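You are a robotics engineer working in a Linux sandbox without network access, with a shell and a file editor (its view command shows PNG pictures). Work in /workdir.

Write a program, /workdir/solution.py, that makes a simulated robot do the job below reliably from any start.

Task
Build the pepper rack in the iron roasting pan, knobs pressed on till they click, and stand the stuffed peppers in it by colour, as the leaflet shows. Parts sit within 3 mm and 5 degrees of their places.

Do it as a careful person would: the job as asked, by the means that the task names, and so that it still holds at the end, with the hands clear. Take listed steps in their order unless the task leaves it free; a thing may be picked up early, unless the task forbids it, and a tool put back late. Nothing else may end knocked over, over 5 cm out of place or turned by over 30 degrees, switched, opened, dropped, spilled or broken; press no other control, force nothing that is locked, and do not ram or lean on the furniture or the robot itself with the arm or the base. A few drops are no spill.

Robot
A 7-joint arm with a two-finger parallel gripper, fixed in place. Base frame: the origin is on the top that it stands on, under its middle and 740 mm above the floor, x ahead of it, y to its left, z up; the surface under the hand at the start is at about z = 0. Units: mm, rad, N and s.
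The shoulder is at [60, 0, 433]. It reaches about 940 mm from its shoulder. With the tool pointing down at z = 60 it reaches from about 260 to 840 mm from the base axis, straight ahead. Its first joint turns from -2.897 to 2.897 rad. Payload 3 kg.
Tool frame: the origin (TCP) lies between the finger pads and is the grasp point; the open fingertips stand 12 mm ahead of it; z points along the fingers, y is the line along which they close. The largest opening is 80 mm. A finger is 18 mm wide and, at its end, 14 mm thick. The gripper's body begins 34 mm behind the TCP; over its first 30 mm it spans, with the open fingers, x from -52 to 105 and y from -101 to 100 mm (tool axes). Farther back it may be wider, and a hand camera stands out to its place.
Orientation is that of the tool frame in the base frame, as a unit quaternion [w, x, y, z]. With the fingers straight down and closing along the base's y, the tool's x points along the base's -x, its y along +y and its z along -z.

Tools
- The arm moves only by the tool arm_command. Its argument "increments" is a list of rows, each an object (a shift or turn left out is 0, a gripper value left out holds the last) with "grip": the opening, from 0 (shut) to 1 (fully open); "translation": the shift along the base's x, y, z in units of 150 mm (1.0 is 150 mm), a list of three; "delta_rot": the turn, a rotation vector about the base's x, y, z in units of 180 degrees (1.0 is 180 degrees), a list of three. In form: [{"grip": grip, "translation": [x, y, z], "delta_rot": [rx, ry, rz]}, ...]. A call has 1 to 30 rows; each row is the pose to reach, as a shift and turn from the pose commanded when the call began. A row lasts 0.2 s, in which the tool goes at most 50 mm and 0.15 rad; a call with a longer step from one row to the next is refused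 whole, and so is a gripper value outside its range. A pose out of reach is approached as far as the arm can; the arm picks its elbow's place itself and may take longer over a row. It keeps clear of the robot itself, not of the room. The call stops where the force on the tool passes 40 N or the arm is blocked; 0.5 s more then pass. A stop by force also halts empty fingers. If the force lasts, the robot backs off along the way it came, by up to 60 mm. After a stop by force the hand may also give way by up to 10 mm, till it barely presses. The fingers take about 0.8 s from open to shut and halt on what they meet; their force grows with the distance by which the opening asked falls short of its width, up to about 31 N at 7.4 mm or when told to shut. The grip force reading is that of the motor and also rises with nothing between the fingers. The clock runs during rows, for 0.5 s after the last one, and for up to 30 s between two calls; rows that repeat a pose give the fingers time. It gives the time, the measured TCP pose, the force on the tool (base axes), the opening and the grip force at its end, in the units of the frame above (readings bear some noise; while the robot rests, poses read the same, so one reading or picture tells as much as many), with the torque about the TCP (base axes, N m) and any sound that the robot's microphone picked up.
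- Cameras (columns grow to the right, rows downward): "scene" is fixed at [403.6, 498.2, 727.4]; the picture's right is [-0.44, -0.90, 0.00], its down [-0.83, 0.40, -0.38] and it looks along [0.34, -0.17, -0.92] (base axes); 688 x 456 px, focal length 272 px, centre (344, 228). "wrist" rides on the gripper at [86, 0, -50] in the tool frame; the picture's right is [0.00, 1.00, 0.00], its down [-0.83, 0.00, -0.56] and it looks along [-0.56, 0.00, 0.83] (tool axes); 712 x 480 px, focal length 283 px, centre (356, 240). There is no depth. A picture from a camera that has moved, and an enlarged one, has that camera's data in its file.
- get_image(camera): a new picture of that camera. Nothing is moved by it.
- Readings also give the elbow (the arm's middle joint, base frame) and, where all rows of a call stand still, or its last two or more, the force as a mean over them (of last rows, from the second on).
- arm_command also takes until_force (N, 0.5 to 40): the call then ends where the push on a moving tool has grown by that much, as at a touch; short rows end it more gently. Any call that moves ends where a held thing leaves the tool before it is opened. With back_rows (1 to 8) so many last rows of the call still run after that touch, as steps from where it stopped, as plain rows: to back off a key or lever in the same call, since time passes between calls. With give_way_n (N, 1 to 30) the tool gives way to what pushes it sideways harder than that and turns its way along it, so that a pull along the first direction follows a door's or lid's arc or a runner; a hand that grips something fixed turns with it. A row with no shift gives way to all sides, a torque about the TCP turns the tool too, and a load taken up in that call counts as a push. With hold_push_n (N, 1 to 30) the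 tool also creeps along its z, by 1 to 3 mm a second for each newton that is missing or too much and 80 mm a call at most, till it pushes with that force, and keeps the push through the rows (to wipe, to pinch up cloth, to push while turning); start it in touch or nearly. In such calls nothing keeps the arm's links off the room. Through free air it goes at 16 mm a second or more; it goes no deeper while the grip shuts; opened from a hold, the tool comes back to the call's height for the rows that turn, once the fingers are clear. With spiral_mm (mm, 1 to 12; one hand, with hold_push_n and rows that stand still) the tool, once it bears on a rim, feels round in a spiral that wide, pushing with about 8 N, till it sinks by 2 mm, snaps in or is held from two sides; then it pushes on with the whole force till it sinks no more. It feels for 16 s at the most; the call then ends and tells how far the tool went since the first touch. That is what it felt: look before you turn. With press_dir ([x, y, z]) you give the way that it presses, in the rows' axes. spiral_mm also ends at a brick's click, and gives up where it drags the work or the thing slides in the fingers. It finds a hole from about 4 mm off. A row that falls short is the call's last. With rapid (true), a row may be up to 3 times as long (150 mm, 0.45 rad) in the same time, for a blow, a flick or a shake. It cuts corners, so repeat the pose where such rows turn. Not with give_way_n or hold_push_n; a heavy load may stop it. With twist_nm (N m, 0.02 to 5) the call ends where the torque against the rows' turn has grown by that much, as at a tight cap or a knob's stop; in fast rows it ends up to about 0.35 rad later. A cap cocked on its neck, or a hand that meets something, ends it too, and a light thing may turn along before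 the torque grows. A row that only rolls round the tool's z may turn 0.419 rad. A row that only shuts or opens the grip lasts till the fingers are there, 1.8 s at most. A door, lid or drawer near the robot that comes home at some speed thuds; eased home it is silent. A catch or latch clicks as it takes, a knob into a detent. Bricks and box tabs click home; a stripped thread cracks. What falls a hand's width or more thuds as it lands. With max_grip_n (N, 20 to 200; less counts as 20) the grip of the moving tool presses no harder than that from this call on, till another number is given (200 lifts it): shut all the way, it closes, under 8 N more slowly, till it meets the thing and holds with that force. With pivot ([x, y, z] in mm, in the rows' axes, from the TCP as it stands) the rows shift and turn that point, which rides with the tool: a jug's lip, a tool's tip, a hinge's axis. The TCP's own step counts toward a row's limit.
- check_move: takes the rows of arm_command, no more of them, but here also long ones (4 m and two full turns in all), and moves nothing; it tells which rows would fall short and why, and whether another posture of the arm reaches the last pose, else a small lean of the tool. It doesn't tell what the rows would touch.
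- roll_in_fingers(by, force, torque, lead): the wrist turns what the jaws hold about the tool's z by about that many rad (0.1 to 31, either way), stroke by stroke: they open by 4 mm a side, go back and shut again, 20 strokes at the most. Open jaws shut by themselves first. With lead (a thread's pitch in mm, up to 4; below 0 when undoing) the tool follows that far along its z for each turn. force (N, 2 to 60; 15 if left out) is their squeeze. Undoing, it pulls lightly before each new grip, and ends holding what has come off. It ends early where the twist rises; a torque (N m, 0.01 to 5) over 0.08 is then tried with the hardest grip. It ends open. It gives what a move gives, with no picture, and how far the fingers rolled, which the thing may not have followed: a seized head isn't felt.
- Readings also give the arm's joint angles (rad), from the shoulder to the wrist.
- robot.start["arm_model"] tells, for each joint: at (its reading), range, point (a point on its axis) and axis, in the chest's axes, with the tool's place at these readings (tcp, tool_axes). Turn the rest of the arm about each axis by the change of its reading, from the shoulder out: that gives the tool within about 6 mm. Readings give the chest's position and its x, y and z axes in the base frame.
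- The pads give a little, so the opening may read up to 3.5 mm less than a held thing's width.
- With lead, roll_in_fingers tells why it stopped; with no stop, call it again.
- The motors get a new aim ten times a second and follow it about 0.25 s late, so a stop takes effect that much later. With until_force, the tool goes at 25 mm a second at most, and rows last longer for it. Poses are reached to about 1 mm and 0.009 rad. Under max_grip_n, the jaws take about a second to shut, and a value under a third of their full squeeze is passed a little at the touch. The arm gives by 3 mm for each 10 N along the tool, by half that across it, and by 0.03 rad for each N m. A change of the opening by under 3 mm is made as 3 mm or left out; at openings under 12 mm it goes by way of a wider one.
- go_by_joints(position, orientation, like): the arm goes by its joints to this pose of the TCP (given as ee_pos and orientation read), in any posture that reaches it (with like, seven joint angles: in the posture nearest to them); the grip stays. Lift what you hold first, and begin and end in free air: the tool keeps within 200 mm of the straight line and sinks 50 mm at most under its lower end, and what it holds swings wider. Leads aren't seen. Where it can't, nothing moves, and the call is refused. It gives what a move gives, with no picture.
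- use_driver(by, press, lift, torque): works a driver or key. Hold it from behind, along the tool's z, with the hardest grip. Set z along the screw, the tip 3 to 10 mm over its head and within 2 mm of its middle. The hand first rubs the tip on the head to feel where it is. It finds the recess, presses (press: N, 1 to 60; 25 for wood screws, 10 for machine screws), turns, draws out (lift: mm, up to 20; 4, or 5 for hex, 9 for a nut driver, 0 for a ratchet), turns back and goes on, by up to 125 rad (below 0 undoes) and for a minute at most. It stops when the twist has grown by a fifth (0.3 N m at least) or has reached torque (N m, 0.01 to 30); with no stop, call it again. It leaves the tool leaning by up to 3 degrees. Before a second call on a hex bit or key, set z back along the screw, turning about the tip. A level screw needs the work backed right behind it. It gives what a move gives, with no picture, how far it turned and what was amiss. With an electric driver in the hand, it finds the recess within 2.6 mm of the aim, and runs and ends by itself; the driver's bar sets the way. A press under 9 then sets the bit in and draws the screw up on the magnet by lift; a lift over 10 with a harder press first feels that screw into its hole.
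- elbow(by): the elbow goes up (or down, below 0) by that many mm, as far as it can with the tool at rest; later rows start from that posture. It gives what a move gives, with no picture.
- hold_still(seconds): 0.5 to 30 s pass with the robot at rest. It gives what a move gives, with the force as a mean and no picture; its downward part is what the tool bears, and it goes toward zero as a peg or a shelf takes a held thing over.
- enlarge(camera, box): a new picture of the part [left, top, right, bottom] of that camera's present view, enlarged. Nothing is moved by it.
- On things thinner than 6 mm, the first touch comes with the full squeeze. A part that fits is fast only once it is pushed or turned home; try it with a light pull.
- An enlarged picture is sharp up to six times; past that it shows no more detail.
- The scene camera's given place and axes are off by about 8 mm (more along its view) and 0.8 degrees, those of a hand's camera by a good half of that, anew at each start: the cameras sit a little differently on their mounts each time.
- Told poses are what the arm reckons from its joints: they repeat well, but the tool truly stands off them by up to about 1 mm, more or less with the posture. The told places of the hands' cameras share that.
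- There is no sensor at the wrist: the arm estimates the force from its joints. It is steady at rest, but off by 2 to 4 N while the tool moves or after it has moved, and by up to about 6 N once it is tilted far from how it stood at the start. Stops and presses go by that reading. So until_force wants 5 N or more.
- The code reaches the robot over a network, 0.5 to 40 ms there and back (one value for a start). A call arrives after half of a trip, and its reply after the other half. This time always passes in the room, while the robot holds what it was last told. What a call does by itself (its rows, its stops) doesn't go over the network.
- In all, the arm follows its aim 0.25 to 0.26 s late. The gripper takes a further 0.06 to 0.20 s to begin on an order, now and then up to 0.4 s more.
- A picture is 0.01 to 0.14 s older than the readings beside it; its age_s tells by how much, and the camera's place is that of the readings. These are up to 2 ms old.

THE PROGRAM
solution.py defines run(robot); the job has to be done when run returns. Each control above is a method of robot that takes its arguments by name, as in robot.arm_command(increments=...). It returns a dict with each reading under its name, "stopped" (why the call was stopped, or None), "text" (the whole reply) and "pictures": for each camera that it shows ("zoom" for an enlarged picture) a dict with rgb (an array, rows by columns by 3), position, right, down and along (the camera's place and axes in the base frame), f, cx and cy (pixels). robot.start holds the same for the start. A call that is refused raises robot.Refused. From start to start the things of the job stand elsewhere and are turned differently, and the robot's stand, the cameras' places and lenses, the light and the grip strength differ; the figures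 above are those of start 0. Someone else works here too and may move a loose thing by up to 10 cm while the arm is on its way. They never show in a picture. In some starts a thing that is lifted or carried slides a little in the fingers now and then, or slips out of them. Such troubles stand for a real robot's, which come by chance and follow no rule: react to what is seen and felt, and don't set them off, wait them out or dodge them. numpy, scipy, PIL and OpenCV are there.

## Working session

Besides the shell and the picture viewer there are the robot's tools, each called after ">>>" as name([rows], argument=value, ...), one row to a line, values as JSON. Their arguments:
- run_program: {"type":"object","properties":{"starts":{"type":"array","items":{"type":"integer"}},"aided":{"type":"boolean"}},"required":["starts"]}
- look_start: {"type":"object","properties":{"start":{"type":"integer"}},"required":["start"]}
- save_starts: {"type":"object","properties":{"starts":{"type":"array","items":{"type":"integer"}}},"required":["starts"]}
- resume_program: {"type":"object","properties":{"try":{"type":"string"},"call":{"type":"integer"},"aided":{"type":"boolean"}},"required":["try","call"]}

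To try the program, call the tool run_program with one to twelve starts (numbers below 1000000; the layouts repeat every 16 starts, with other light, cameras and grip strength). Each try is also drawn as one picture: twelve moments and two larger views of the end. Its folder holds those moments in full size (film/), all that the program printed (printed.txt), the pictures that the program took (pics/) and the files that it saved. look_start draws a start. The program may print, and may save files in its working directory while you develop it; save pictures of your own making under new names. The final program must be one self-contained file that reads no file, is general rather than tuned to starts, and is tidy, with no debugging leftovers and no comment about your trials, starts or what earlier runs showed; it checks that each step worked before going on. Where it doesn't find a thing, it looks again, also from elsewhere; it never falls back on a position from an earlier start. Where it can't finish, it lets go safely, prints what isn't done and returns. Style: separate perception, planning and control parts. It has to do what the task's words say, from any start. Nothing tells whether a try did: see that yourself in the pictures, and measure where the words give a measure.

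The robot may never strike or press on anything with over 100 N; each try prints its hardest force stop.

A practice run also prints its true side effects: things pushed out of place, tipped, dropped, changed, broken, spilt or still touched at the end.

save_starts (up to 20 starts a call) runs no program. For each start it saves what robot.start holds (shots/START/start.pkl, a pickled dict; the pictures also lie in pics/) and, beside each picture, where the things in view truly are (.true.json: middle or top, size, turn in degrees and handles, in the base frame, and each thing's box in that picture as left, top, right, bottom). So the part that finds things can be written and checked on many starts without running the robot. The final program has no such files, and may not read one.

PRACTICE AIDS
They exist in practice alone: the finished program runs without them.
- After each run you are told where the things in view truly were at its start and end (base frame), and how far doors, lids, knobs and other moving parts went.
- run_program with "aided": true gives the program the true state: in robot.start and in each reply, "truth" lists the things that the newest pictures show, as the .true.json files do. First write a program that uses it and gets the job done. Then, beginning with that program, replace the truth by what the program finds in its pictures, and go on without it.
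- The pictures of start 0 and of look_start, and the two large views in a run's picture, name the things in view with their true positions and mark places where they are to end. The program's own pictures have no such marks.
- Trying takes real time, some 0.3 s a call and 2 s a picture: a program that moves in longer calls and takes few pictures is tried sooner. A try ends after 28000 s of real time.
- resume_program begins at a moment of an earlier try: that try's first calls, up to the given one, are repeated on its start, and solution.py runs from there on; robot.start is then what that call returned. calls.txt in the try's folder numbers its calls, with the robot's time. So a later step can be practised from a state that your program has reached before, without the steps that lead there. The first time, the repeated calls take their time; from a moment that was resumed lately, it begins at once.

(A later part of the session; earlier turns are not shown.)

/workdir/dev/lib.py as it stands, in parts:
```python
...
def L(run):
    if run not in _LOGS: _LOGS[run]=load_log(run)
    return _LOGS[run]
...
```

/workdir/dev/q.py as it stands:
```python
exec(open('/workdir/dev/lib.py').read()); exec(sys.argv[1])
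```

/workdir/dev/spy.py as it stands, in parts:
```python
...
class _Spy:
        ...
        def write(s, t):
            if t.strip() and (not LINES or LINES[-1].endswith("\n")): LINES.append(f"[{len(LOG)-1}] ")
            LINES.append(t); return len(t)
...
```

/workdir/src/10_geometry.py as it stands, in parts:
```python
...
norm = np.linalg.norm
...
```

```bash
cd /workdir; cat >> dev/lib.py <<'EOF'
def truth_moves(run,tol=3,skip=()):
    log=L(run); last={}
    for i,(n,k,r) in enumerate(log):
        for t in r.get('truth') or []:
            nm=t['name']; p=np.r_[t['centre'],t.get('yaw') or 0,t.get('tilt') or 0]
            if nm in last and (norm(p[:3]-last[nm][1][:3])>tol or abs(p[4]-last[nm][1][4])>tol) and not any(s in nm for s in skip): print(' ',nm,last[nm][0],last[nm][1],'->',i,p)
            last[nm]=(i,p)
    return last
EOF
python dev/q.py "
for run in ['015_start11','015_start12','015_start2']:
    print(run); last=truth_moves(run)
    print({k:v[1].tolist() for k,v in last.items() if 'pepper' not in k})
pics('015_start11',[99,103,106,108,109],3)
pics('015_start12',[146,150,154,156,157],3,out='m1.png')
"; python dev/q.py "print(L('015_start22')[359][2]['text']); print(L('015_start22')[357][2]['text'])"
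```

```text
015_start11
  rack leg 0 [236. -25.  38. -90.   0.] -> 0 [236. -95.  38. -90.   0.]
  stuffed pepper 0 [230. 549.  40. -90.   0.] -> 0 [286. 493.  40. -90.   0.]
  stuffed pepper 0 [286. 493.  40. -90.   0.] -> 0 [286. 381.  40. -90.   0.]
  stuffed pepper 0 [286. 381.  40. -90.   0.] -> 0 [342. 437.  40. -90.   0.]
  stuffed pepper 0 [342. 437.  40. -90.   0.] -> 0 [230. 493.  40. -90.   0.]
  stuffed pepper 0 [230. 493.  40. -90.   0.] -> 0 [230. 381.  40. -90.   0.]
  stuffed pepper 0 [230. 381.  40. -90.   0.] -> 0 [342. 549.  40. -90.   0.]
  stuffed pepper 0 [342. 549.  40. -90.   0.] -> 0 [286. 437.  40. -90.   0.]
  stuffed pepper 0 [286. 437.  40. -90.   0.] -> 0 [230. 437.  40. -90.   0.]
  stuffed pepper 0 [230. 437.  40. -90.   0.] -> 0 [286. 549.  40. -90.   0.]
  stuffed pepper 0 [286. 549.  40. -90.   0.] -> 0 [342. 381.  40. -90.   0.]
  rack leg 0 [236. -95.  38. -90.   0.] -> 1 [236. -25.  38. -90.   0.]
  rack leg 1 [236. -25.  38. -90.   0.] -> 1 [236. -95.  38. -90.   0.]
  stuffed pepper 0 [342. 381.  40. -90.   0.] -> 1 [230. 549.  40. -90.   0.]
  stuffed pepper 1 [230. 549.  40. -90.   0.] -> 1 [286. 493.  40. -90.   0.]
  stuffed pepper 1 [286. 493.  40. -90.   0.] -> 1 [286. 381.  40. -90.   0.]
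  stuffed pepper 1 [286. 381.  40. -90.   0.] -> 1 [342. 437.  40. -90.   0.]
  stuffed pepper 1 [342. 437.  40. -90.   0.] -> 1 [230. 493.  40. -90.   0.]
  stuffed pepper 1 [230. 493.  40. -90.   0.] -> 1 [230. 381.  40. -90.   0.]
  stuffed pepper 1 [230. 381.  40. -90.   0.] -> 1 [342. 549.  40. -90.   0.]
  stuffed pepper 1 [342. 549.  40. -90.   0.] -> 1 [286. 437.  40. -90.   0.]
  stuffed pepper 1 [286. 437.  40. -90.   0.] -> 1 [230. 437.  40. -90.   0.]
  stuffed pepper 1 [230. 437.  40. -90.   0.] -> 1 [286. 549.  40. -90.   0.]
  stuffed pepper 1 [286. 549.  40. -90.   0.] -> 1 [342. 381.  40. -90.   0.]
  rack leg 1 [236. -95.  38. -90.   0.] -> 2 [236. -25.  38. -90.   0.]
  rack leg 2 [236. -25.  38. -90.   0.] -> 2 [236. -95.  38. -90.   0.]
  stuffed pepper 1 [342. 381.  40. -90.   0.] -> 2 [230. 549.  40. -90.   0.]
  stuffed pepper 2 [230. 549.  40. -90.   0.] -> 2 [286. 493.  40. -90.   0.]
  stuffed pepper 2 [286. 493.  40. -90.   0.] -> 2 [286. 381.  40. -90.   0.]
  stuffed pepper 2 [286. 381.  40. -90.   0.] -> 2 [342. 437.  40. -90.   0.]
  stuffed pepper 2 [342. 437.  40. -90.   0.] -> 2 [230. 493.  40. -90.   0.]
  stuffed pepper 2 [230. 493.  40. -90.   0.] -> 2 [230. 381.  40. -90.   0.]
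  stuffed pepper 2 [230. 381.  40. -90.   0.] -> 2 [342. 549.  40. -90.   0.]
  stuffed pepper 2 [342. 549.  40. -90.   0.] -> 2 [286. 437.  40. -90.   0.]
  stuffed pepper 2 [286. 437.  40. -90.   0.] -> 2 [230. 437.  40. -90.   0.]
  stuffed pepper 2 [230. 437.  40. -90.   0.] -> 2 [286. 549.  40. -90.   0.]
  stuffed pepper 2 [286. 549.  40. -90.   0.] -> 2 [342. 381.  40. -90.   0.]
  rack leg 2 [236. -95.  38. -90.   0.] -> 3 [236. -25.  38. -90.   0.]
  rack leg 3 [236. -25.  38. -90.   0.] -> 3 [236. -95.  38. -90.   0.]
  stuffed pepper 2 [342. 381.  40. -90.   0.] -> 3 [230. 549.  40. -90.   0.]
  stuffed pepper 3 [230. 549.  40. -90.   0.] -> 3 [286. 493.  40. -90.   0.]
  stuffed pepper 3 [286. 493.  40. -90.   0.] -> 3 [286. 381.  40. -90.   0.]
  stuffed pepper 3 [286. 381.  40. -90.   0.] -> 3 [342. 437.  40. -90.   0.]
  stuffed pepper 3 [342. 437.  40. -90.   0.] -> 3 [230. 493.  40. -90.   0.]
  stuffed pepper 3 [230. 493.  40. -90.   0.] -> 3 [230. 381.  40. -90.   0.]
  stuffed pepper 3 [230. 381.  40. -90.   0.] -> 3 [342. 549.  40. -90.   0.]
  stuffed pepper 3 [342. 549.  40. -90.   0.] -> 3 [286. 437.  40. -90.   0.]
  stuffed pepper 3 [286. 437.  40. -90.   0.] -> 3 [230. 437.  40. -90.   0.]
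  stuffed pepper 3 [230. 437.  40. -90.   0.] -> 3 [286. 549.  40. -90.   0.]
  stuffed pepper 3 [286. 549.  40. -90.   0.] -> 3 [342. 381.  40. -90.   0.]
  rack leg 3 [236. -95.  38. -90.   0.] -> 4 [236. -25.  38. -90.   0.]
  rack leg 4 [236. -25.  38. -90.   0.] -> 4 [236. -95.  38. -90.   0.]
  stuffed pepper 3 [342. 381.  40. -90.   0.] -> 4 [230. 549.  40. -90.   0.]
  stuffed pepper 4 [230. 549.  40. -90.   0.] -> 4 [286. 493.  40. -90.   0.]
  stuffed pepper 4 [286. 493.  40. -90.   0.] -> 4 [286. 381.  40. -90.   0.]
  stuffed pepper 4 [286. 381.  40. -90.   0.] -> 4 [342. 437.  40. -90.   0.]
  stuffed pepper 4 [342. 437.  40. -90.   0.] -> 4 [230. 493.  40. -90.   0.]
  stuffed pepper 4 [230. 493.  40. -90.   0.] -> 4 [230. 381.  40. -90.   0.]
  stuffed pepper 4 [230. 381.  40. -90.   0.] -> 4 [342. 549.  40. -90.   0.]
  stuffed pepper 4 [342. 549.  40. -90.   0.] -> 4 [286. 437.  40. -90.   0.]
  stuffed pepper 4 [286. 437.  40. -90.   0.] -> 4 [230. 437.  40. -90.   0.]
  stuffed pepper 4 [230. 437.  40. -90.   0.] -> 4 [286. 549.  40. -90.   0.]
  stuffed pepper 4 [286. 549.  40. -90.   0.] -> 4 [342. 381.  40. -90.   0.]
  rack leg 4 [236. -95.  38. -90.   0.] -> 5 [236. -25.  38. -90.   0.]
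  rack leg 5 [236. -25.  38. -90.   0.] -> 5 [236. -95.  38. -90.   0.]
  stuffed pepper 4 [342. 381.  40. -90.   0.] -> 5 [230. 549.  40. -90.   0.]
  stuffed pepper 5 [230. 549.  40. -90.   0.] -> 5 [286. 493.  40. -90.   0.]
  stuffed pepper 5 [286. 493.  40. -90.   0.] -> 5 [286. 381.  40. -90.   0.]
  stuffed pepper 5 [286. 381.  40. -90.   0.] -> 5 [342. 437.  40. -90.   0.]
  stuffed pepper 5 [342. 437.  40. -90.   0.] -> 5 [230. 493.  40. -90.   0.]
  stuffed pepper 5 [230. 493.  40. -90.   0.] -> 5 [230. 381.  40. -90.   0.]
  stuffed pepper 5 [230. 381.  40. -90.   0.] -> 5 [342. 549.  40. -90.   0.]
  stuffed pepper 5 [342. 549.  40. -90.   0.] -> 5 [286. 437.  40. -90.   0.]
  stuffed pepper 5 [286. 437.  40. -90.   0.] -> 5 [230. 437.  40. -90.   0.]
  stuffed pepper 5 [230. 437.  40. -90.   0.] -> 5 [286. 549.  40. -90.   0.]
  stuffed pepper 5 [286. 549.  40. -90.   0.] -> 5 [342. 381.  40. -90.   0.]
  rack leg 5 [236. -95.  38. -90.   0.] -> 6 [236. -25.  38. -90.   0.]
  rack leg 6 [236. -25.  38. -90.   0.] -> 6 [236. -95.  38. -90.   0.]
  stuffed pepper 5 [342. 381.  40. -90.   0.] -> 6 [230. 549.  40. -90.   0.]
  stuffed pepper 6 [230. 549.  40. -90.   0.] -> 6 [286. 493.  40. -90.   0.]
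  stuffed pepper 6 [286. 493.  40. -90.   0.] -> 6 [286. 381.  40. -90.   0.]
  stuffed pepper 6 [286. 381.  40. -90.   0.] -> 6 [342. 437.  40. -90.   0.]
  stuffed pepper 6 [342. 437.  40. -90.   0.] -> 6 [230. 493.  40. -90.   0.]
  stuffed pepper 6 [230. 493.  40. -90.   0.] -> 6 [230. 381.  40. -90.   0.]
  stuffed pepper 6 [230. 381.  40. -90.   0.] -> 6 [342. 549.  40. -90.   0.]
  stuffed pepper 6 [342. 549.  40. -90.   0.] -> 6 [286. 437.  40. -90.   0.]
  stuffed pepper 6 [286. 437.  40. -90.   0.] -> 6 [230. 437.  40. -90.   0.]
  stuffed pepper 6 [230. 437.  40. -90.   0.] -> 6 [286. 549.  40. -90.   0.]
  stuffed pepper 6 [286. 549.  40. -90.   0.] -> 6 [342. 381.  40. -90.   0.]
  rack leg 6 [236. -95.  38. -90.   0.] -> 7 [236. -25.  38. -90.   0.]
  rack leg 7 [236. -25.  38. -90.   0.] -> 7 [236. -95.  38. -90.   0.]
  stuffed pepper 6 [342. 381.  40. -90.   0.] -> 7 [230. 549.  40. -90.   0.]
  stuffed pepper 7 [230. 549.  40. -90.   0.] -> 7 [286. 493.  40. -90.   0.]
  stuffed pepper 7 [286. 493.  40. -90.   0.] -> 7 [286. 381.  40. -90.   0.]
  stuffed pepper 7 [286. 381.  40. -90.   0.] -> 7 [342. 437.  40. -90.   0.]
  stuffed pepper 7 [342. 437.  40. -90.   0.] -> 7 [230. 493.  40. -90.   0.]
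  stuffed pepper 7 [230. 493.  40. -90.   0.] -> 7 [230. 381.  40. -90.   0.]
  stuffed pepper 7 [230. 381.  40. -90.   0.] -> 7 [342. 549.  40. -90.   0.]
  stuffed pepper 7 [342. 549.  40. -90.   0.] -> 7 [286. 437.  40. -90.   0.]
  stuffed pepper 7 [286. 437.  40. -90.   0.] -> 7 [230. 437.  40. -90.   0.]
  stuffed pepper 7 [230. 437.  40. -90.   0.] -> 7 [286. 549.  40. -90.   0.]
  stuffed pepper 7 [286. 549.  40. -90.   0.] -> 7 [342. 381.  40. -90.   0.]
  rack leg 7 [236. -95.  38. -90.   0.] -> 8 [236. -25.  38. -90.   0.]
  rack leg 8 [236. -25.  38. -90.   0.] -> 8 [236. -95.  38. -90.   0.]
  stuffed pepper 7 [342. 381.  40. -90.   0.] -> 8 [230. 549.  40. -90.   0.]
  stuffed pepper 8 [230. 549.  40. -90.   0.] -> 8 [286. 493.  40. -90.   0.]
  stuffed pepper 8 [286. 493.  40. -90.   0.] -> 8 [286. 381.  40. -90.   0.]
  stuffed pepper 8 [286. 381.  40. -90.   0.] -> 8 [342. 437.  40. -90.   0.]
  stuffed pepper 8 [342. 437.  40. -90.   0.] -> 8 [230. 493.  40. -90.   0.]
  stuffed pepper 8 [230. 493.  40. -90.   0.] -> 8 [230. 381.  40. -90.   0.]
  stuffed pepper 8 [230. 381.  40. -90.   0.] -> 8 [342. 549.  40. -90.   0.]
  stuffed pepper 8 [342. 549.  40. -90.   0.] -> 8 [286. 437.  40. -90.   0.]
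  stuffed pepper 8 [286. 437.  40. -90.   0.] -> 8 [230. 437.  40. -90.   0.]
  stuffed pepper 8 [230. 437.  40. -90.   0.] -> 8 [286. 549.  40. -90.   0.]
  stuffed pepper 8 [286. 549.  40. -90.   0.] -> 8 [342. 381.  40. -90.   0.]
  rack leg 8 [236. -95.  38. -90.   0.] -> 9 [236. -25.  38. -90.   0.]
  rack leg 9 [236. -25.  38. -90.   0.] -> 9 [236. -95.  38. -90.   0.]
  stuffed pepper 8 [342. 381.  40. -90.   0.] -> 9 [230. 549.  40. -90.   0.]
  stuffed pepper 9 [230. 549.  40. -90.   0.] -> 9 [286. 493.  40. -90.   0.]
  stuffed pepper 9 [286. 493.  40. -90.   0.] -> 9 [286. 381.  40. -90.   0.]
  stuffed pepper 9 [286. 381.  40. -90.   0.] -> 9 [342. 437.  40. -90.   0.]
  stuffed pepper 9 [342. 437.  40. -90.   0.] -> 9 [230. 493.  40. -90.   0.]
  stuffed pepper 9 [230. 493.  40. -90.   0.] -> 9 [230. 381.  40. -90.   0.]
  stuffed pepper 9 [230. 381.  40. -90.   0.] -> 9 [342. 549.  40. -90.   0.]
  stuffed pepper 9 [342. 549.  40. -90.   0.] -> 9 [286. 437.  40. -90.   0.]
  stuffed pepper 9 [286. 437.  40. -90.   0.] -> 9 [230. 437.  40. -90.   0.]
  stuffed pepper 9 [230. 437.  40. -90.   0.] -> 9 [286. 549.  40. -90.   0.]
  stuffed pepper 9 [286. 549.  40. -90.   0.] -> 9 [342. 381.  40. -90.   0.]
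  rack leg 9 [236. -95.  38. -90.   0.] -> 10 [236. -25.  38. -90.   0.]
  rack leg 10 [236. -25.  38. -90.   0.] -> 10 [236. -95.  38. -90.   0.]
  stuffed pepper 9 [342. 381.  40. -90.   0.] -> 10 [230. 549.  40. -90.   0.]
  stuffed pepper 10 [230. 549.  40. -90.   0.] -> 10 [286. 493.  40. -90.   0.]
  stuffed pepper 10 [286. 493.  40. -90.   0.] -> 10 [286. 381.  40. -90.   0.]
  stuffed pepper 10 [286. 381.  40. -90.   0.] -> 10 [342. 437.  40. -90.   0.]
  stuffed pepper 10 [342. 437.  40. -90.   0.] -> 10 [230. 493.  40. -90.   0.]
  stuffed pepper 10 [230. 493.  40. -90.   0.] -> 10 [230. 381.  40. -90.   0.]
  stuffed pepper 10 [230. 381.  40. -90.   0.] -> 10 [342. 549.  40. -90.   0.]
  stuffed pepper 10 [342. 549.  40. -90.   0.] -> 10 [286. 437.  40. -90.   0.]
  stuffed pepper 10 [286. 437.  40. -90.   0.] -> 10 [230. 437.  40. -90.   0.]
  stuffed pepper 10 [230. 437.  40. -90.   0.] -> 10 [286. 549.  40. -90.   0.]
  stuffed pepper 10 [286. 549.  40. -90.   0.] -> 10 [342. 381.  40. -90.   0.]
  rack leg 10 [236. -95.  38. -90.   0.] -> 11 [236. -25.  38. -90.   0.]
  rack leg 11 [236. -25.  38. -90.   0.] -> 11 [236. -95.  38. -90.   0.]
  stuffed pepper 10 [342. 381.  40. -90.   0.] -> 11 [230. 549.  40. -90.   0.]
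  stuffed pepper 11 [230. 549.  40. -90.   0.] -> 11 [286. 493.  40. -90.   0.]
  stuffed pepper 11 [286. 493.  40. -90.   0.] -> 11 [286. 381.  40. -90.   0.]
  stuffed pepper 11 [286. 381.  40. -90.   0.] -> 11 [342. 437.  40. -90.   0.]
  stuffed pepper 11 [342. 437.  40. -90.   0.] -> 11 [230. 493.  40. -90.   0.]
  stuffed pepper 11 [230. 493.  40. -90.   0.] -> 11 [230. 381.  40. -90.   0.]
  stuffed pepper 11 [230. 381.  40. -90.   0.] -> 11 [342. 549.  40. -90.   0.]
  stuffed pepper 11 [342. 549.  40. -90.   0.] -> 11 [286. 437.  40. -90.   0.]
  stuffed pepper 11 [286. 437.  40. -90.   0.] -> 11 [230. 437.  40. -90.   0.]
  stuffed pepper 11 [230. 437.  40. -90.   0.] -> 11 [286. 549.  40. -90.   0.]
  stuffed pepper 11 [286. 549.  40. -90.   0.] -> 11 [342. 381.  40. -90.   0.]
  rack leg 11 [236. -95.  38. -90.   0.] -> 12 [236. -25.  38. -90.   0.]
  rack leg 12 [236. -25.  38. -90.   0.] -> 12 [236. -95.  38. -90.   0.]
  stuffed pepper 11 [342. 381.  40. -90.   0.] -> 12 [230. 549.  40. -90.   0.]
  stuffed pepper 12 [230. 549.  40. -90.   0.] -> 12 [286. 493.  40. -90.   0.]
  stuffed pepper 12 [286. 493.  40. -90.   0.] -> 12 [286. 381.  40. -90.   0.]
  stuffed pepper 12 [286. 381.  40. -90.   0.] -> 12 [342. 437.  40. -90.   0.]
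  stuffed pepper 12 [342. 437.  40. -90.   0.] -> 12 [230. 493.  40. -90.   0.]
  stuffed pepper 12 [230. 493.  40. -90.   0.] -> 12 [230. 381.  40. -90.   0.]
  stuffed pepper 12 [230. 381.  40. -90.   0.] -> 12 [342. 549.  40. -90.   0.]
  stuffed pepper 12 [342. 549.  40. -90.   0.] -> 12 [286. 437.  40. -90.   0.]
  stuffed pepper 12 [286. 437.  40. -90.   0.] -> 12 [230. 437.  40. -90.   0.]
  stuffed pepper 12 [230. 437.  40. -90.   0.] -> 12 [286. 549.  40. -90.   0.]
  stuffed pepper 12 [286. 549.  40. -90.   0.] -> 12 [342. 381.  40. -90.   0.]
  rack leg 12 [236. -95.  38. -90.   0.] -> 13 [236. -25.  38. -90.   0.]
  rack leg 13 [236. -25.  38. -90.   0.] -> 13 [236. -95.  38. -90.   0.]
  stuffed pepper 12 [342. 381.  40. -90.   0.] -> 13 [230. 549.  40. -90.   0.]
  stuffed pepper 13 [230. 549.  40. -90.   0.] -> 13 [286. 493.  40. -90.   0.]
  stuffed pepper 13 [286. 493.  40. -90.   0.] -> 13 [286. 381.  40. -90.   0.]
  stuffed pepper 13 [286. 381.  40. -90.   0.] -> 13 [342. 437.  40. -90.   0.]
  stuffed pepper 13 [342. 437.  40. -90.   0.] -> 13 [230. 493.  40. -90.   0.]
  stuffed pepper 13 [230. 493.  40. -90.   0.] -> 13 [230. 381.  40. -90.   0.]
  stuffed pepper 13 [230. 381.  40. -90.   0.] -> 13 [342. 549.  40. -90.   0.]
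  stuffed pepper 13 [342. 549.  40. -90.   0.] -> 13 [286. 437.  40. -90.   0.]
  stuffed pepper 13 [286. 437.  40. -90.   0.] -> 13 [230. 437.  40. -90.   0.]
  stuffed pepper 13 [230. 437.  40. -90.   0.] -> 13 [286. 549.  40. -90.   0.]
  stuffed pepper 13 [286. 549.  40. -90.   0.] -> 13 [342. 381.  40. -90.   0.]
  rack leg 13 [236. -95.  38. -90.   0.] -> 14 [236. -25.  38. -90.   0.]
  rack leg 14 [236. -25.  38. -90.   0.] -> 14 [236. -95.  38. -90.   0.]
  stuffed pepper 13 [342. 381.  40. -90.   0.] -> 14 [230. 549.  40. -90.   0.]
  stuffed pepper 14 [230. 549.  40. -90.   0.] -> 14 [286. 493.  40. -90.   0.]
  stuffed pepper 14 [286. 493.  40. -90.   0.] -> 14 [286. 381.  40. -90.   0.]
  stuffed pepper 14 [286. 381.  40. -90.   0.] -> 14 [342. 437.  40. -90.   0.]
  stuffed pepper 14 [342. 437.  40. -90.   0.] -> 14 [230. 493.  40. -90.   0.]
  stuffed pepper 14 [230. 493.  40. -90.   0.] -> 14 [230. 381.  40. -90.   0.]
  stuffed pepper 14 [230. 381.  40. -90.   0.] -> 14 [342. 549.  40. -90.   0.]
  stuffed pepper 14 [342. 549.  40. -90.   0.] -> 14 [286. 437.  40. -90.   0.]
  stuffed pepper 14 [286. 437.  40. -90.   0.] -> 14 [230. 437.  40. -90.   0.]
  stuffed pepper 14 [230. 437.  40. -90.   0.] -> 14 [286. 549.  40. -90.   0.]
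  stuffed pepper 14 [286. 549.  40. -90.   0.] -> 14 [342. 381.  40. -90.   0.]
< truncated lines 195-3791 >
...epper 23 [ 582.  177.   40. -135.    0.] -> 23 [ 542.  217.   40. -135.    0.]
  stuffed pepper 23 [ 542.  217.   40. -135.    0.] -> 23 [ 661.  257.   40. -135.    0.]
  stuffed pepper 23 [ 661.  257.   40. -135.    0.] -> 23 [ 582.   98.   40. -135.    0.]
  rack leg 23 [ 165. -160.   38. -138.    0.] -> 24 [ 217. -113.   38. -138.    0.]
  rack leg 24 [ 217. -113.   38. -138.    0.] -> 24 [ 165. -160.   38. -138.    0.]
  stuffed pepper 23 [ 582.   98.   40. -135.    0.] -> 24 [ 622.  296.   40. -135.    0.]
  stuffed pepper 24 [ 622.  296.   40. -135.    0.] -> 24 [ 622.  217.   40. -135.    0.]
  stuffed pepper 24 [ 622.  217.   40. -135.    0.] -> 24 [ 542.  138.   40. -135.    0.]
  stuffed pepper 24 [ 542.  138.   40. -135.    0.] -> 24 [ 622.  138.   40. -135.    0.]
  stuffed pepper 24 [ 622.  138.   40. -135.    0.] -> 24 [ 582.  257.   40. -135.    0.]
  stuffed pepper 24 [ 582.  257.   40. -135.    0.] -> 24 [ 503.  177.   40. -135.    0.]
  stuffed pepper 24 [ 503.  177.   40. -135.    0.] -> 24 [ 701.  217.   40. -135.    0.]
  stuffed pepper 24 [ 701.  217.   40. -135.    0.] -> 24 [ 582.  177.   40. -135.    0.]
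  stuffed pepper 24 [ 582.  177.   40. -135.    0.] -> 24 [ 542.  217.   40. -135.    0.]
  stuffed pepper 24 [ 542.  217.   40. -135.    0.] -> 24 [ 661.  257.   40. -135.    0.]
  stuffed pepper 24 [ 661.  257.   40. -135.    0.] -> 24 [ 582.   98.   40. -135.    0.]
  rack leg 24 [ 165. -160.   38. -138.    0.] -> 25 [ 217. -113.   38. -138.    0.]
  rack leg 25 [ 217. -113.   38. -138.    0.] -> 25 [ 165. -160.   38. -138.    0.]
  stuffed pepper 24 [ 582.   98.   40. -135.    0.] -> 25 [ 622.  296.   40. -135.    0.]
  stuffed pepper 25 [ 622.  296.   40. -135.    0.] -> 25 [ 622.  217.   40. -135.    0.]
  stuffed pepper 25 [ 622.  217.   40. -135.    0.] -> 25 [ 542.  138.   40. -135.    0.]
  stuffed pepper 25 [ 542.  138.   40. -135.    0.] -> 25 [ 622.  138.   40. -135.    0.]
  stuffed pepper 25 [ 622.  138.   40. -135.    0.] -> 25 [ 582.  257.   40. -135.    0.]
  stuffed pepper 25 [ 582.  257.   40. -135.    0.] -> 25 [ 503.  177.   40. -135.    0.]
  stuffed pepper 25 [ 503.  177.   40. -135.    0.] -> 25 [ 701.  217.   40. -135.    0.]
  stuffed pepper 25 [ 701.  217.   40. -135.    0.] -> 25 [ 582.  177.   40. -135.    0.]
  stuffed pepper 25 [ 582.  177.   40. -135.    0.] -> 25 [ 542.  217.   40. -135.    0.]
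  stuffed pepper 25 [ 542.  217.   40. -135.    0.] -> 25 [ 661.  257.   40. -135.    0.]
  stuffed pepper 25 [ 661.  257.   40. -135.    0.] -> 25 [ 582.   98.   40. -135.    0.]
  rack leg 25 [ 165. -160.   38. -138.    0.] -> 26 [ 217. -113.   38. -138.    0.]
  rack leg 26 [ 217. -113.   38. -138.    0.] -> 26 [ 165. -160.   38. -138.    0.]
  stuffed pepper 25 [ 582.   98.   40. -135.    0.] -> 26 [ 622.  296.   40. -135.    0.]
  stuffed pepper 26 [ 622.  296.   40. -135.    0.] -> 26 [ 622.  217.   40. -135.    0.]
  stuffed pepper 26 [ 622.  217.   40. -135.    0.] -> 26 [ 542.  138.   40. -135.    0.]
  stuffed pepper 26 [ 542.  138.   40. -135.    0.] -> 26 [ 622.  138.   40. -135.    0.]
  stuffed pepper 26 [ 622.  138.   40. -135.    0.] -> 26 [ 582.  257.   40. -135.    0.]
  stuffed pepper 26 [ 582.  257.   40. -135.    0.] -> 26 [ 503.  177.   40. -135.    0.]
  stuffed pepper 26 [ 503.  177.   40. -135.    0.] -> 26 [ 701.  217.   40. -135.    0.]
  stuffed pepper 26 [ 701.  217.   40. -135.    0.] -> 26 [ 582.  177.   40. -135.    0.]
  stuffed pepper 26 [ 582.  177.   40. -135.    0.] -> 26 [ 542.  217.   40. -135.    0.]
  stuffed pepper 26 [ 542.  217.   40. -135.    0.] -> 26 [ 661.  257.   40. -135.    0.]
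  stuffed pepper 26 [ 661.  257.   40. -135.    0.] -> 26 [ 582.   98.   40. -135.    0.]
  rack leg 26 [ 165. -160.   38. -138.    0.] -> 27 [ 217. -113.   38. -138.    0.]
  rack leg 27 [ 217. -113.   38. -138.    0.] -> 27 [ 165. -160.   38. -138.    0.]
  stuffed pepper 26 [ 582.   98.   40. -135.    0.] -> 27 [ 622.  296.   40. -135.    0.]
  stuffed pepper 27 [ 622.  296.   40. -135.    0.] -> 27 [ 622.  217.   40. -135.    0.]
  stuffed pepper 27 [ 622.  217.   40. -135.    0.] -> 27 [ 542.  138.   40. -135.    0.]
  stuffed pepper 27 [ 542.  138.   40. -135.    0.] -> 27 [ 622.  138.   40. -135.    0.]
  stuffed pepper 27 [ 622.  138.   40. -135.    0.] -> 27 [ 582.  257.   40. -135.    0.]
  stuffed pepper 27 [ 582.  257.   40. -135.    0.] -> 27 [ 503.  177.   40. -135.    0.]
  stuffed pepper 27 [ 503.  177.   40. -135.    0.] -> 27 [ 701.  217.   40. -135.    0.]
  stuffed pepper 27 [ 701.  217.   40. -135.    0.] -> 27 [ 582.  177.   40. -135.    0.]
  stuffed pepper 27 [ 582.  177.   40. -135.    0.] -> 27 [ 542.  217.   40. -135.    0.]
  stuffed pepper 27 [ 542.  217.   40. -135.    0.] -> 27 [ 661.  257.   40. -135.    0.]
  stuffed pepper 27 [ 661.  257.   40. -135.    0.] -> 27 [ 582.   98.   40. -135.    0.]
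  rack leg 27 [ 165. -160.   38. -138.    0.] -> 28 [ 217. -113.   38. -138.    0.]
  rack leg 28 [ 217. -113.   38. -138.    0.] -> 28 [ 165. -160.   38. -138.    0.]
  stuffed pepper 27 [ 582.   98.   40. -135.    0.] -> 28 [ 622.  296.   40. -135.    0.]
  stuffed pepper 28 [ 622.  296.   40. -135.    0.] -> 28 [ 622.  217.   40. -135.    0.]
  stuffed pepper 28 [ 622.  217.   40. -135.    0.] -> 28 [ 542.  138.   40. -135.    0.]
  stuffed pepper 28 [ 542.  138.   40. -135.    0.] -> 28 [ 622.  138.   40. -135.    0.]
  stuffed pepper 28 [ 622.  138.   40. -135.    0.] -> 28 [ 582.  257.   40. -135.    0.]
  stuffed pepper 28 [ 582.  257.   40. -135.    0.] -> 28 [ 503.  177.   40. -135.    0.]
  stuffed pepper 28 [ 503.  177.   40. -135.    0.] -> 28 [ 701.  217.   40. -135.    0.]
  stuffed pepper 28 [ 701.  217.   40. -135.    0.] -> 28 [ 582.  177.   40. -135.    0.]
  stuffed pepper 28 [ 582.  177.   40. -135.    0.] -> 28 [ 542.  217.   40. -135.    0.]
  stuffed pepper 28 [ 542.  217.   40. -135.    0.] -> 28 [ 661.  257.   40. -135.    0.]
  stuffed pepper 28 [ 661.  257.   40. -135.    0.] -> 28 [ 582.   98.   40. -135.    0.]
  rack leg 28 [ 165. -160.   38. -138.    0.] -> 29 [ 217. -113.   38. -138.    0.]
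  rack leg 29 [ 217. -113.   38. -138.    0.] -> 29 [ 165. -160.   38. -138.    0.]
  stuffed pepper 28 [ 582.   98.   40. -135.    0.] -> 29 [ 622.  296.   40. -135.    0.]
  stuffed pepper 29 [ 622.  296.   40. -135.    0.] -> 29 [ 622.  217.   40. -135.    0.]
  stuffed pepper 29 [ 622.  217.   40. -135.    0.] -> 29 [ 542.  138.   40. -135.    0.]
  stuffed pepper 29 [ 542.  138.   40. -135.    0.] -> 29 [ 622.  138.   40. -135.    0.]
  stuffed pepper 29 [ 622.  138.   40. -135.    0.] -> 29 [ 582.  257.   40. -135.    0.]
  stuffed pepper 29 [ 582.  257.   40. -135.    0.] -> 29 [ 503.  177.   40. -135.    0.]
  stuffed pepper 29 [ 503.  177.   40. -135.    0.] -> 29 [ 701.  217.   40. -135.    0.]
  stuffed pepper 29 [ 701.  217.   40. -135.    0.] -> 29 [ 582.  177.   40. -135.    0.]
  stuffed pepper 29 [ 582.  177.   40. -135.    0.] -> 29 [ 542.  217.   40. -135.    0.]
  stuffed pepper 29 [ 542.  217.   40. -135.    0.] -> 29 [ 661.  257.   40. -135.    0.]
  stuffed pepper 29 [ 661.  257.   40. -135.    0.] -> 29 [ 582.   98.   40. -135.    0.]
  rack leg 29 [ 165. -160.   38. -138.    0.] -> 30 [ 217. -113.   38. -138.    0.]
  rack leg 30 [ 217. -113.   38. -138.    0.] -> 30 [ 165. -160.   38. -138.    0.]
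  stuffed pepper 29 [ 582.   98.   40. -135.    0.] -> 30 [ 622.  296.   40. -135.    0.]
  stuffed pepper 30 [ 622.  296.   40. -135.    0.] -> 30 [ 622.  217.   40. -135.    0.]
  stuffed pepper 30 [ 622.  217.   40. -135.    0.] -> 30 [ 542.  138.   40. -135.    0.]
  stuffed pepper 30 [ 542.  138.   40. -135.    0.] -> 30 [ 622.  138.   40. -135.    0.]
  stuffed pepper 30 [ 622.  138.   40. -135.    0.] -> 30 [ 582.  257.   40. -135.    0.]
  stuffed pepper 30 [ 582.  257.   40. -135.    0.] -> 30 [ 503.  177.   40. -135.    0.]
  stuffed pepper 30 [ 503.  177.   40. -135.    0.] -> 30 [ 701.  217.   40. -135.    0.]
  stuffed pepper 30 [ 701.  217.   40. -135.    0.] -> 30 [ 582.  177.   40. -135.    0.]
  stuffed pepper 30 [ 582.  177.   40. -135.    0.] -> 30 [ 542.  217.   40. -135.    0.]
  stuffed pepper 30 [ 542.  217.   40. -135.    0.] -> 30 [ 661.  257.   40. -135.    0.]
  stuffed pepper 30 [ 661.  257.   40. -135.    0.] -> 30 [ 582.   98.   40. -135.    0.]
  rack leg 30 [ 165. -160.   38. -138.    0.] -> 31 [ 217. -113.   38. -138.    0.]
  rack leg 31 [ 217. -113.   38. -138.    0.] -> 31 [ 165. -160.   38. -138.    0.]
  stuffed pepper 30 [ 582.   98.   40. -135.    0.] -> 31 [ 622.  296.   40. -135.    0.]
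  stuffed pepper 31 [ 622.  296.   40. -135.    0.] -> 31 [ 622.  217.   40. -135.    0.]
  stuffed pepper 31 [ 622.  217.   40. -135.    0.] -> 31 [ 542.  138.   40. -135.    0.]
  stuffed pepper 31 [ 542.  138.   40. -135.    0.] -> 31 [ 622.  138.   40. -135.    0.]
  stuffed pepper 31 [ 622.  138.   40. -135.    0.] -> 31 [ 582.  257.   40. -135.    0.]
  stuffed pepper 31 [ 582.  257.   40. -135.    0.] -> 31 [ 503.  177.   40. -135.    0.]
  stuffed pepper 31 [ 503.  177.   40. -135.    0.] -> 31 [ 701.  217.   40. -135.    0.]
  stuffed pepper 31 [ 701.  217.   40. -135.    0.] -> 31 [ 582.  177.   40. -135.    0.]
  stuffed pepper 31 [ 582.  177.   40. -135.    0.] -> 31 [ 542.  217.   40. -135.    0.]
  stuffed pepper 31 [ 542.  217.   40. -135.    0.] -> 31 [ 661.  257.   40. -135.    0.]
  stuffed pepper 31 [ 661.  257.   40. -135.    0.] -> 31 [ 582.   98.   40. -135.    0.]
  rack leg 31 [ 165. -160.   38. -138.    0.] -> 32 [ 217. -113.   38. -138.    0.]
  rack leg 32 [ 217. -113.   38. -138.    0.] -> 32 [ 165. -160.   38. -138.    0.]
  stuffed pepper 31 [ 582.   98.   40. -135.    0.] -> 32 [ 622.  296.   40. -135.    0.]
  stuffed pepper 32 [ 622.  296.   40. -135.    0.] -> 32 [ 622.  217.   40. -135.    0.]
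  stuffed pepper 32 [ 622.  217.   40. -135.    0.] -> 32 [ 542.  138.   40. -135.    0.]
  stuffed pepper 32 [ 542.  138.   40. -135.    0.] -> 32 [ 622.  138.   40. -135.    0.]
  stuffed pepper 32 [ 622.  138.   40. -135.    0.] -> 32 [ 582.  257.   40. -135.    0.]
  stuffed pepper 32 [ 582.  257.   40. -135.    0.] -> 32 [ 503.  177.   40. -135.    0.]
  stuffed pepper 32 [ 503.  177.   40. -135.    0.] -> 32 [ 701.  217.   40. -135.    0.]
  stuffed pepper 32 [ 701.  217.   40. -135.    0.] -> 32 [ 582.  177.   40. -135.    0.]
  stuffed pepper 32 [ 582.  177.   40. -135.    0.] -> 32 [ 542.  217.   40. -135.    0.]
  stuffed pepper 32 [ 542.  217.   40. -135.    0.] -> 32 [ 661.  257.   40. -135.    0.]
  stuffed pepper 32 [ 661.  257.   40. -135.    0.] -> 32 [ 582.   98.   40. -135.    0.]
  rack leg 32 [ 165. -160.   38. -138.    0.] -> 33 [ 217. -113.   38. -138.    0.]
  rack leg 33 [ 217. -113.   38. -138.    0.] -> 33 [ 165. -160.   38. -138.    0.]
  stuffed pepper 32 [ 582.   98.   40. -135.    0.] -> 33 [ 622.  296.   40. -135.    0.]
  stuffed pepper 33 [ 622.  296.   40. -135.    0.] -> 33 [ 622.  217.   40. -135.    0.]
  stuffed pepper 33 [ 622.  217.   40. -135.    0.] -> 33 [ 542.  138.   40. -135.    0.]
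  stuffed pepper 33 [ 542.  138.   40. -135.    0.] -> 33 [ 622.  138.   40. -135.    0.]
  stuffed pepper 33 [ 622.  138.   40. -135.    0.] -> 33 [ 582.  257.   40. -135.    0.]
  stuffed pepper 33 [ 582.  257.   40. -135.    0.] -> 33 [ 503.  177.   40. -135.    0.]
  stuffed pepper 33 [ 503.  177.   40. -135.    0.] -> 33 [ 701.  217.   40. -135.    0.]
  stuffed pepper 33 [ 701.  217.   40. -135.    0.] -> 33 [ 582.  177.   40. -135.    0.]
  stuffed pepper 33 [ 582.  177.   40. -135.    0.] -> 33 [ 542.  217.   40. -135.    0.]
  stuffed pepper 33 [ 542.  217.   40. -135.    0.] -> 33 [ 661.  257.   40. -135.    0.]
  stuffed pepper 33 [ 661.  257.   40. -135.    0.] -> 33 [ 582.   98.   40. -135.    0.]
  rack leg 33 [ 165. -160.   38. -138.    0.] -> 34 [ 217. -113.   38. -138.    0.]
  rack leg 34 [ 217. -113.   38. -138.    0.] -> 34 [ 165. -160.   38. -138.    0.]
  stuffed pepper 33 [ 582.   98.   40. -135.    0.] -> 34 [ 622.  296.   40. -135.    0.]
  stuffed pepper 34 [ 622.  296.   40. -135.    0.] -> 34 [ 622.  217.   40. -135.    0.]
  stuffed pepper 34 [ 622.  217.   40. -135.    0.] -> 34 [ 542.  138.   40. -135.    0.]
  stuffed pepper 34 [ 542.  138.   40. -135.    0.] -> 34 [ 622.  138.   40. -135.    0.]
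  stuffed pepper 34 [ 622.  138.   40. -135.    0.] -> 34 [ 582.  257.   40. -135.    0.]
  stuffed pepper 34 [ 582.  257.   40. -135.    0.] -> 34 [ 503.  177.   40. -135.    0.]
  stuffed pepper 34 [ 503.  177.   40. -135.    0.] -> 34 [ 701.  217.   40. -135.    0.]
  stuffed pepper 34 [ 701.  217.   40. -135.    0.] -> 34 [ 582.  177.   40. -135.    0.]
  stuffed pepper 34 [ 582.  177.   40. -135.    0.] -> 34 [ 542.  217.   40. -135.    0.]
  stuffed pepper 34 [ 542.  217.   40. -135.    0.] -> 34 [ 661.  257.   40. -135.    0.]
  stuffed pepper 34 [ 661.  257.   40. -135.    0.] -> 34 [ 582.   98.   40. -135.    0.]
  rack leg 34 [ 165. -160.   38. -138.    0.] -> 35 [ 217. -113.   38. -138.    0.]
  rack leg 35 [ 217. -113.   38. -138.    0.] -> 35 [ 165. -160.   38. -138.    0.]
  stuffed pepper 34 [ 582.   98.   40. -135.    0.] -> 35 [ 622.  296.   40. -135.    0.]
  stuffed pepper 35 [ 622.  296.   40. -135.    0.] -> 35 [ 622.  217.   40. -135.    0.]
  stuffed pepper 35 [ 622.  217.   40. -135.    0.] -> 35 [ 542.  138.   40. -135.    0.]
  stuffed pepper 35 [ 542.  138.   40. -135.    0.] -> 35 [ 622.  138.   40. -135.    0.]
  stuffed pepper 35 [ 622.  138.   40. -135.    0.] -> 35 [ 582.  257.   40. -135.    0.]
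  stuffed pepper 35 [ 582.  257.   40. -135.    0.] -> 35 [ 503.  177.   40. -135.    0.]
  stuffed pepper 35 [ 503.  177.   40. -135.    0.] -> 35 [ 701.  217.   40. -135.    0.]
  stuffed pepper 35 [ 701.  217.   40. -135.    0.] -> 35 [ 582.  177.   40. -135.    0.]
  stuffed pepper 35 [ 582.  177.   40. -135.    0.] -> 35 [ 542.  217.   40. -135.    0.]
  stuffed pepper 35 [ 542.  217.   40. -135.    0.] -> 35 [ 661.  257.   40. -135.    0.]
  stuffed pepper 35 [ 661.  257.   40. -135.    0.] -> 35 [ 582.   98.   40. -135.    0.]
{'iron roasting pan': [396.0, 0.0, 10.0, -141.0, 0.0], 'rack leg': [165.0, -160.0, 38.0, -138.0, 0.0], 'holed plate': [239.0, -295.0, 29.0, -138.0, 0.0], 'wooden knob': [105.0, -225.0, 24.0, -76.0, 0.0]}
would fall short: row 21, 22, 23, 24, 25, 26, 27, 28, 29, 30 (row 21: joint 7 at its end (1 is at the shoulder); short by 3.0 mm and 1.501 rad; another posture of the arm reaches the last pose)
time_s: 368.8
ee_pos: [476.0, 143.4, 151.2]
orientation: [0.0, 0.328, 0.945, 0.0]
wrist_force: [-0.4, -1.5, 0.4]
moment: [0.15, 0.03, 0.05]
gripper_width: 34.1
finger_force: 0.0
joint angles: [0.471, 0.312, -0.112, 2.573, 0.134, 0.26, 0.902]
elbow: [220.1, 70.9, 708.0]
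joints allow a turn about the tool's z of: [1.92, -5.411]
chest position: [0.1, -0.1, 433.1]
chest axes: [[1.0, 0.0, 0.0], [0.0, 1.0, 0.0], [0.0, 0.0, 1.0]]
```

```bash
cd /workdir; python - <<'EOF'
s=open('dev/lib.py').read()
s=s[:s.index('def truth_moves')]
s+='''def tv(t): return np.r_[t['centre'],t.get('yaw') or 0,t.get('tilt') or 0]
def truth_at(run,i,name=''):
    return [(t['name'],tv(t).tolist()) for t in (L(run)[i][2].get('truth') or []) if name in t['name']]
def truth_moves(run,name='',limit=25):
    """places of things that were not seen before"""
    seen={}; n=0
    for i,(c,k,r) in enumerate(L(run)):
        for t in r.get('truth') or []:
            p=tv(t); old=seen.setdefault(t['name'],[])
            if name in t['name'] and all(norm(p[:3]-o[:3])>3 or abs(p[4]-o[4])>3 for o in old):
                old.append(p)
                if i>0 and n<limit: n+=1; print(' ',i,t['name'],p)
'''
open('dev/lib.py','w').write(s)
EOF
python dev/q.py "
for run in ['015_start12','015_start2']:
    print(run,truth_at(run,0,'knob')); truth_moves(run,'knob',8)
print(truth_at('015_start11',99,'leg'),truth_at('015_start11',103,'leg'),truth_at('015_start11',106,'leg'))
" | head -40; grep -n "knob \[" runs/015_start12/out.txt
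```

```text
015_start12 [('wooden knob', [44.0, -323.0, 24.0, 47.0, 0.0])]
  133 wooden knob [  45. -323.   48.   47.    0.]
  134 wooden knob [  45. -323.   94.   47.    0.]
  137 wooden knob [ 260. -221.  134.  110.    1.]
  140 wooden knob [ 260. -221.   92.  110.    0.]
  141 wooden knob [ 261. -221.   66.  110.    0.]
  157 wooden knob [  25. -371.   24.   29.    0.]
015_start2 [('wooden knob', [105.0, -225.0, 24.0, -76.0, 0.0])]
[('rack leg', [236.0, -25.0, 38.0, -90.0, 0.0]), ('rack leg', [193.0, 174.0, 35.0, 14.0, 0.0])] [('rack leg', [236.0, -25.0, 38.0, -90.0, 0.0]), ('rack leg', [193.0, 174.0, 35.0, 14.0, 0.0])] [('rack leg', [235.0, -25.0, 38.0, -90.0, 0.0]), ('rack leg', [193.0, 174.0, 35.0, 14.0, 0.0])]
9:[39] knob [(0.8, 0.98, 45, -323), (0.29, 0.4, 98, -387), (0.27, 0.38, 167, -315), (0.34, 0.5, 181, -366), (0.28, 0.41, 133, -353)]
```

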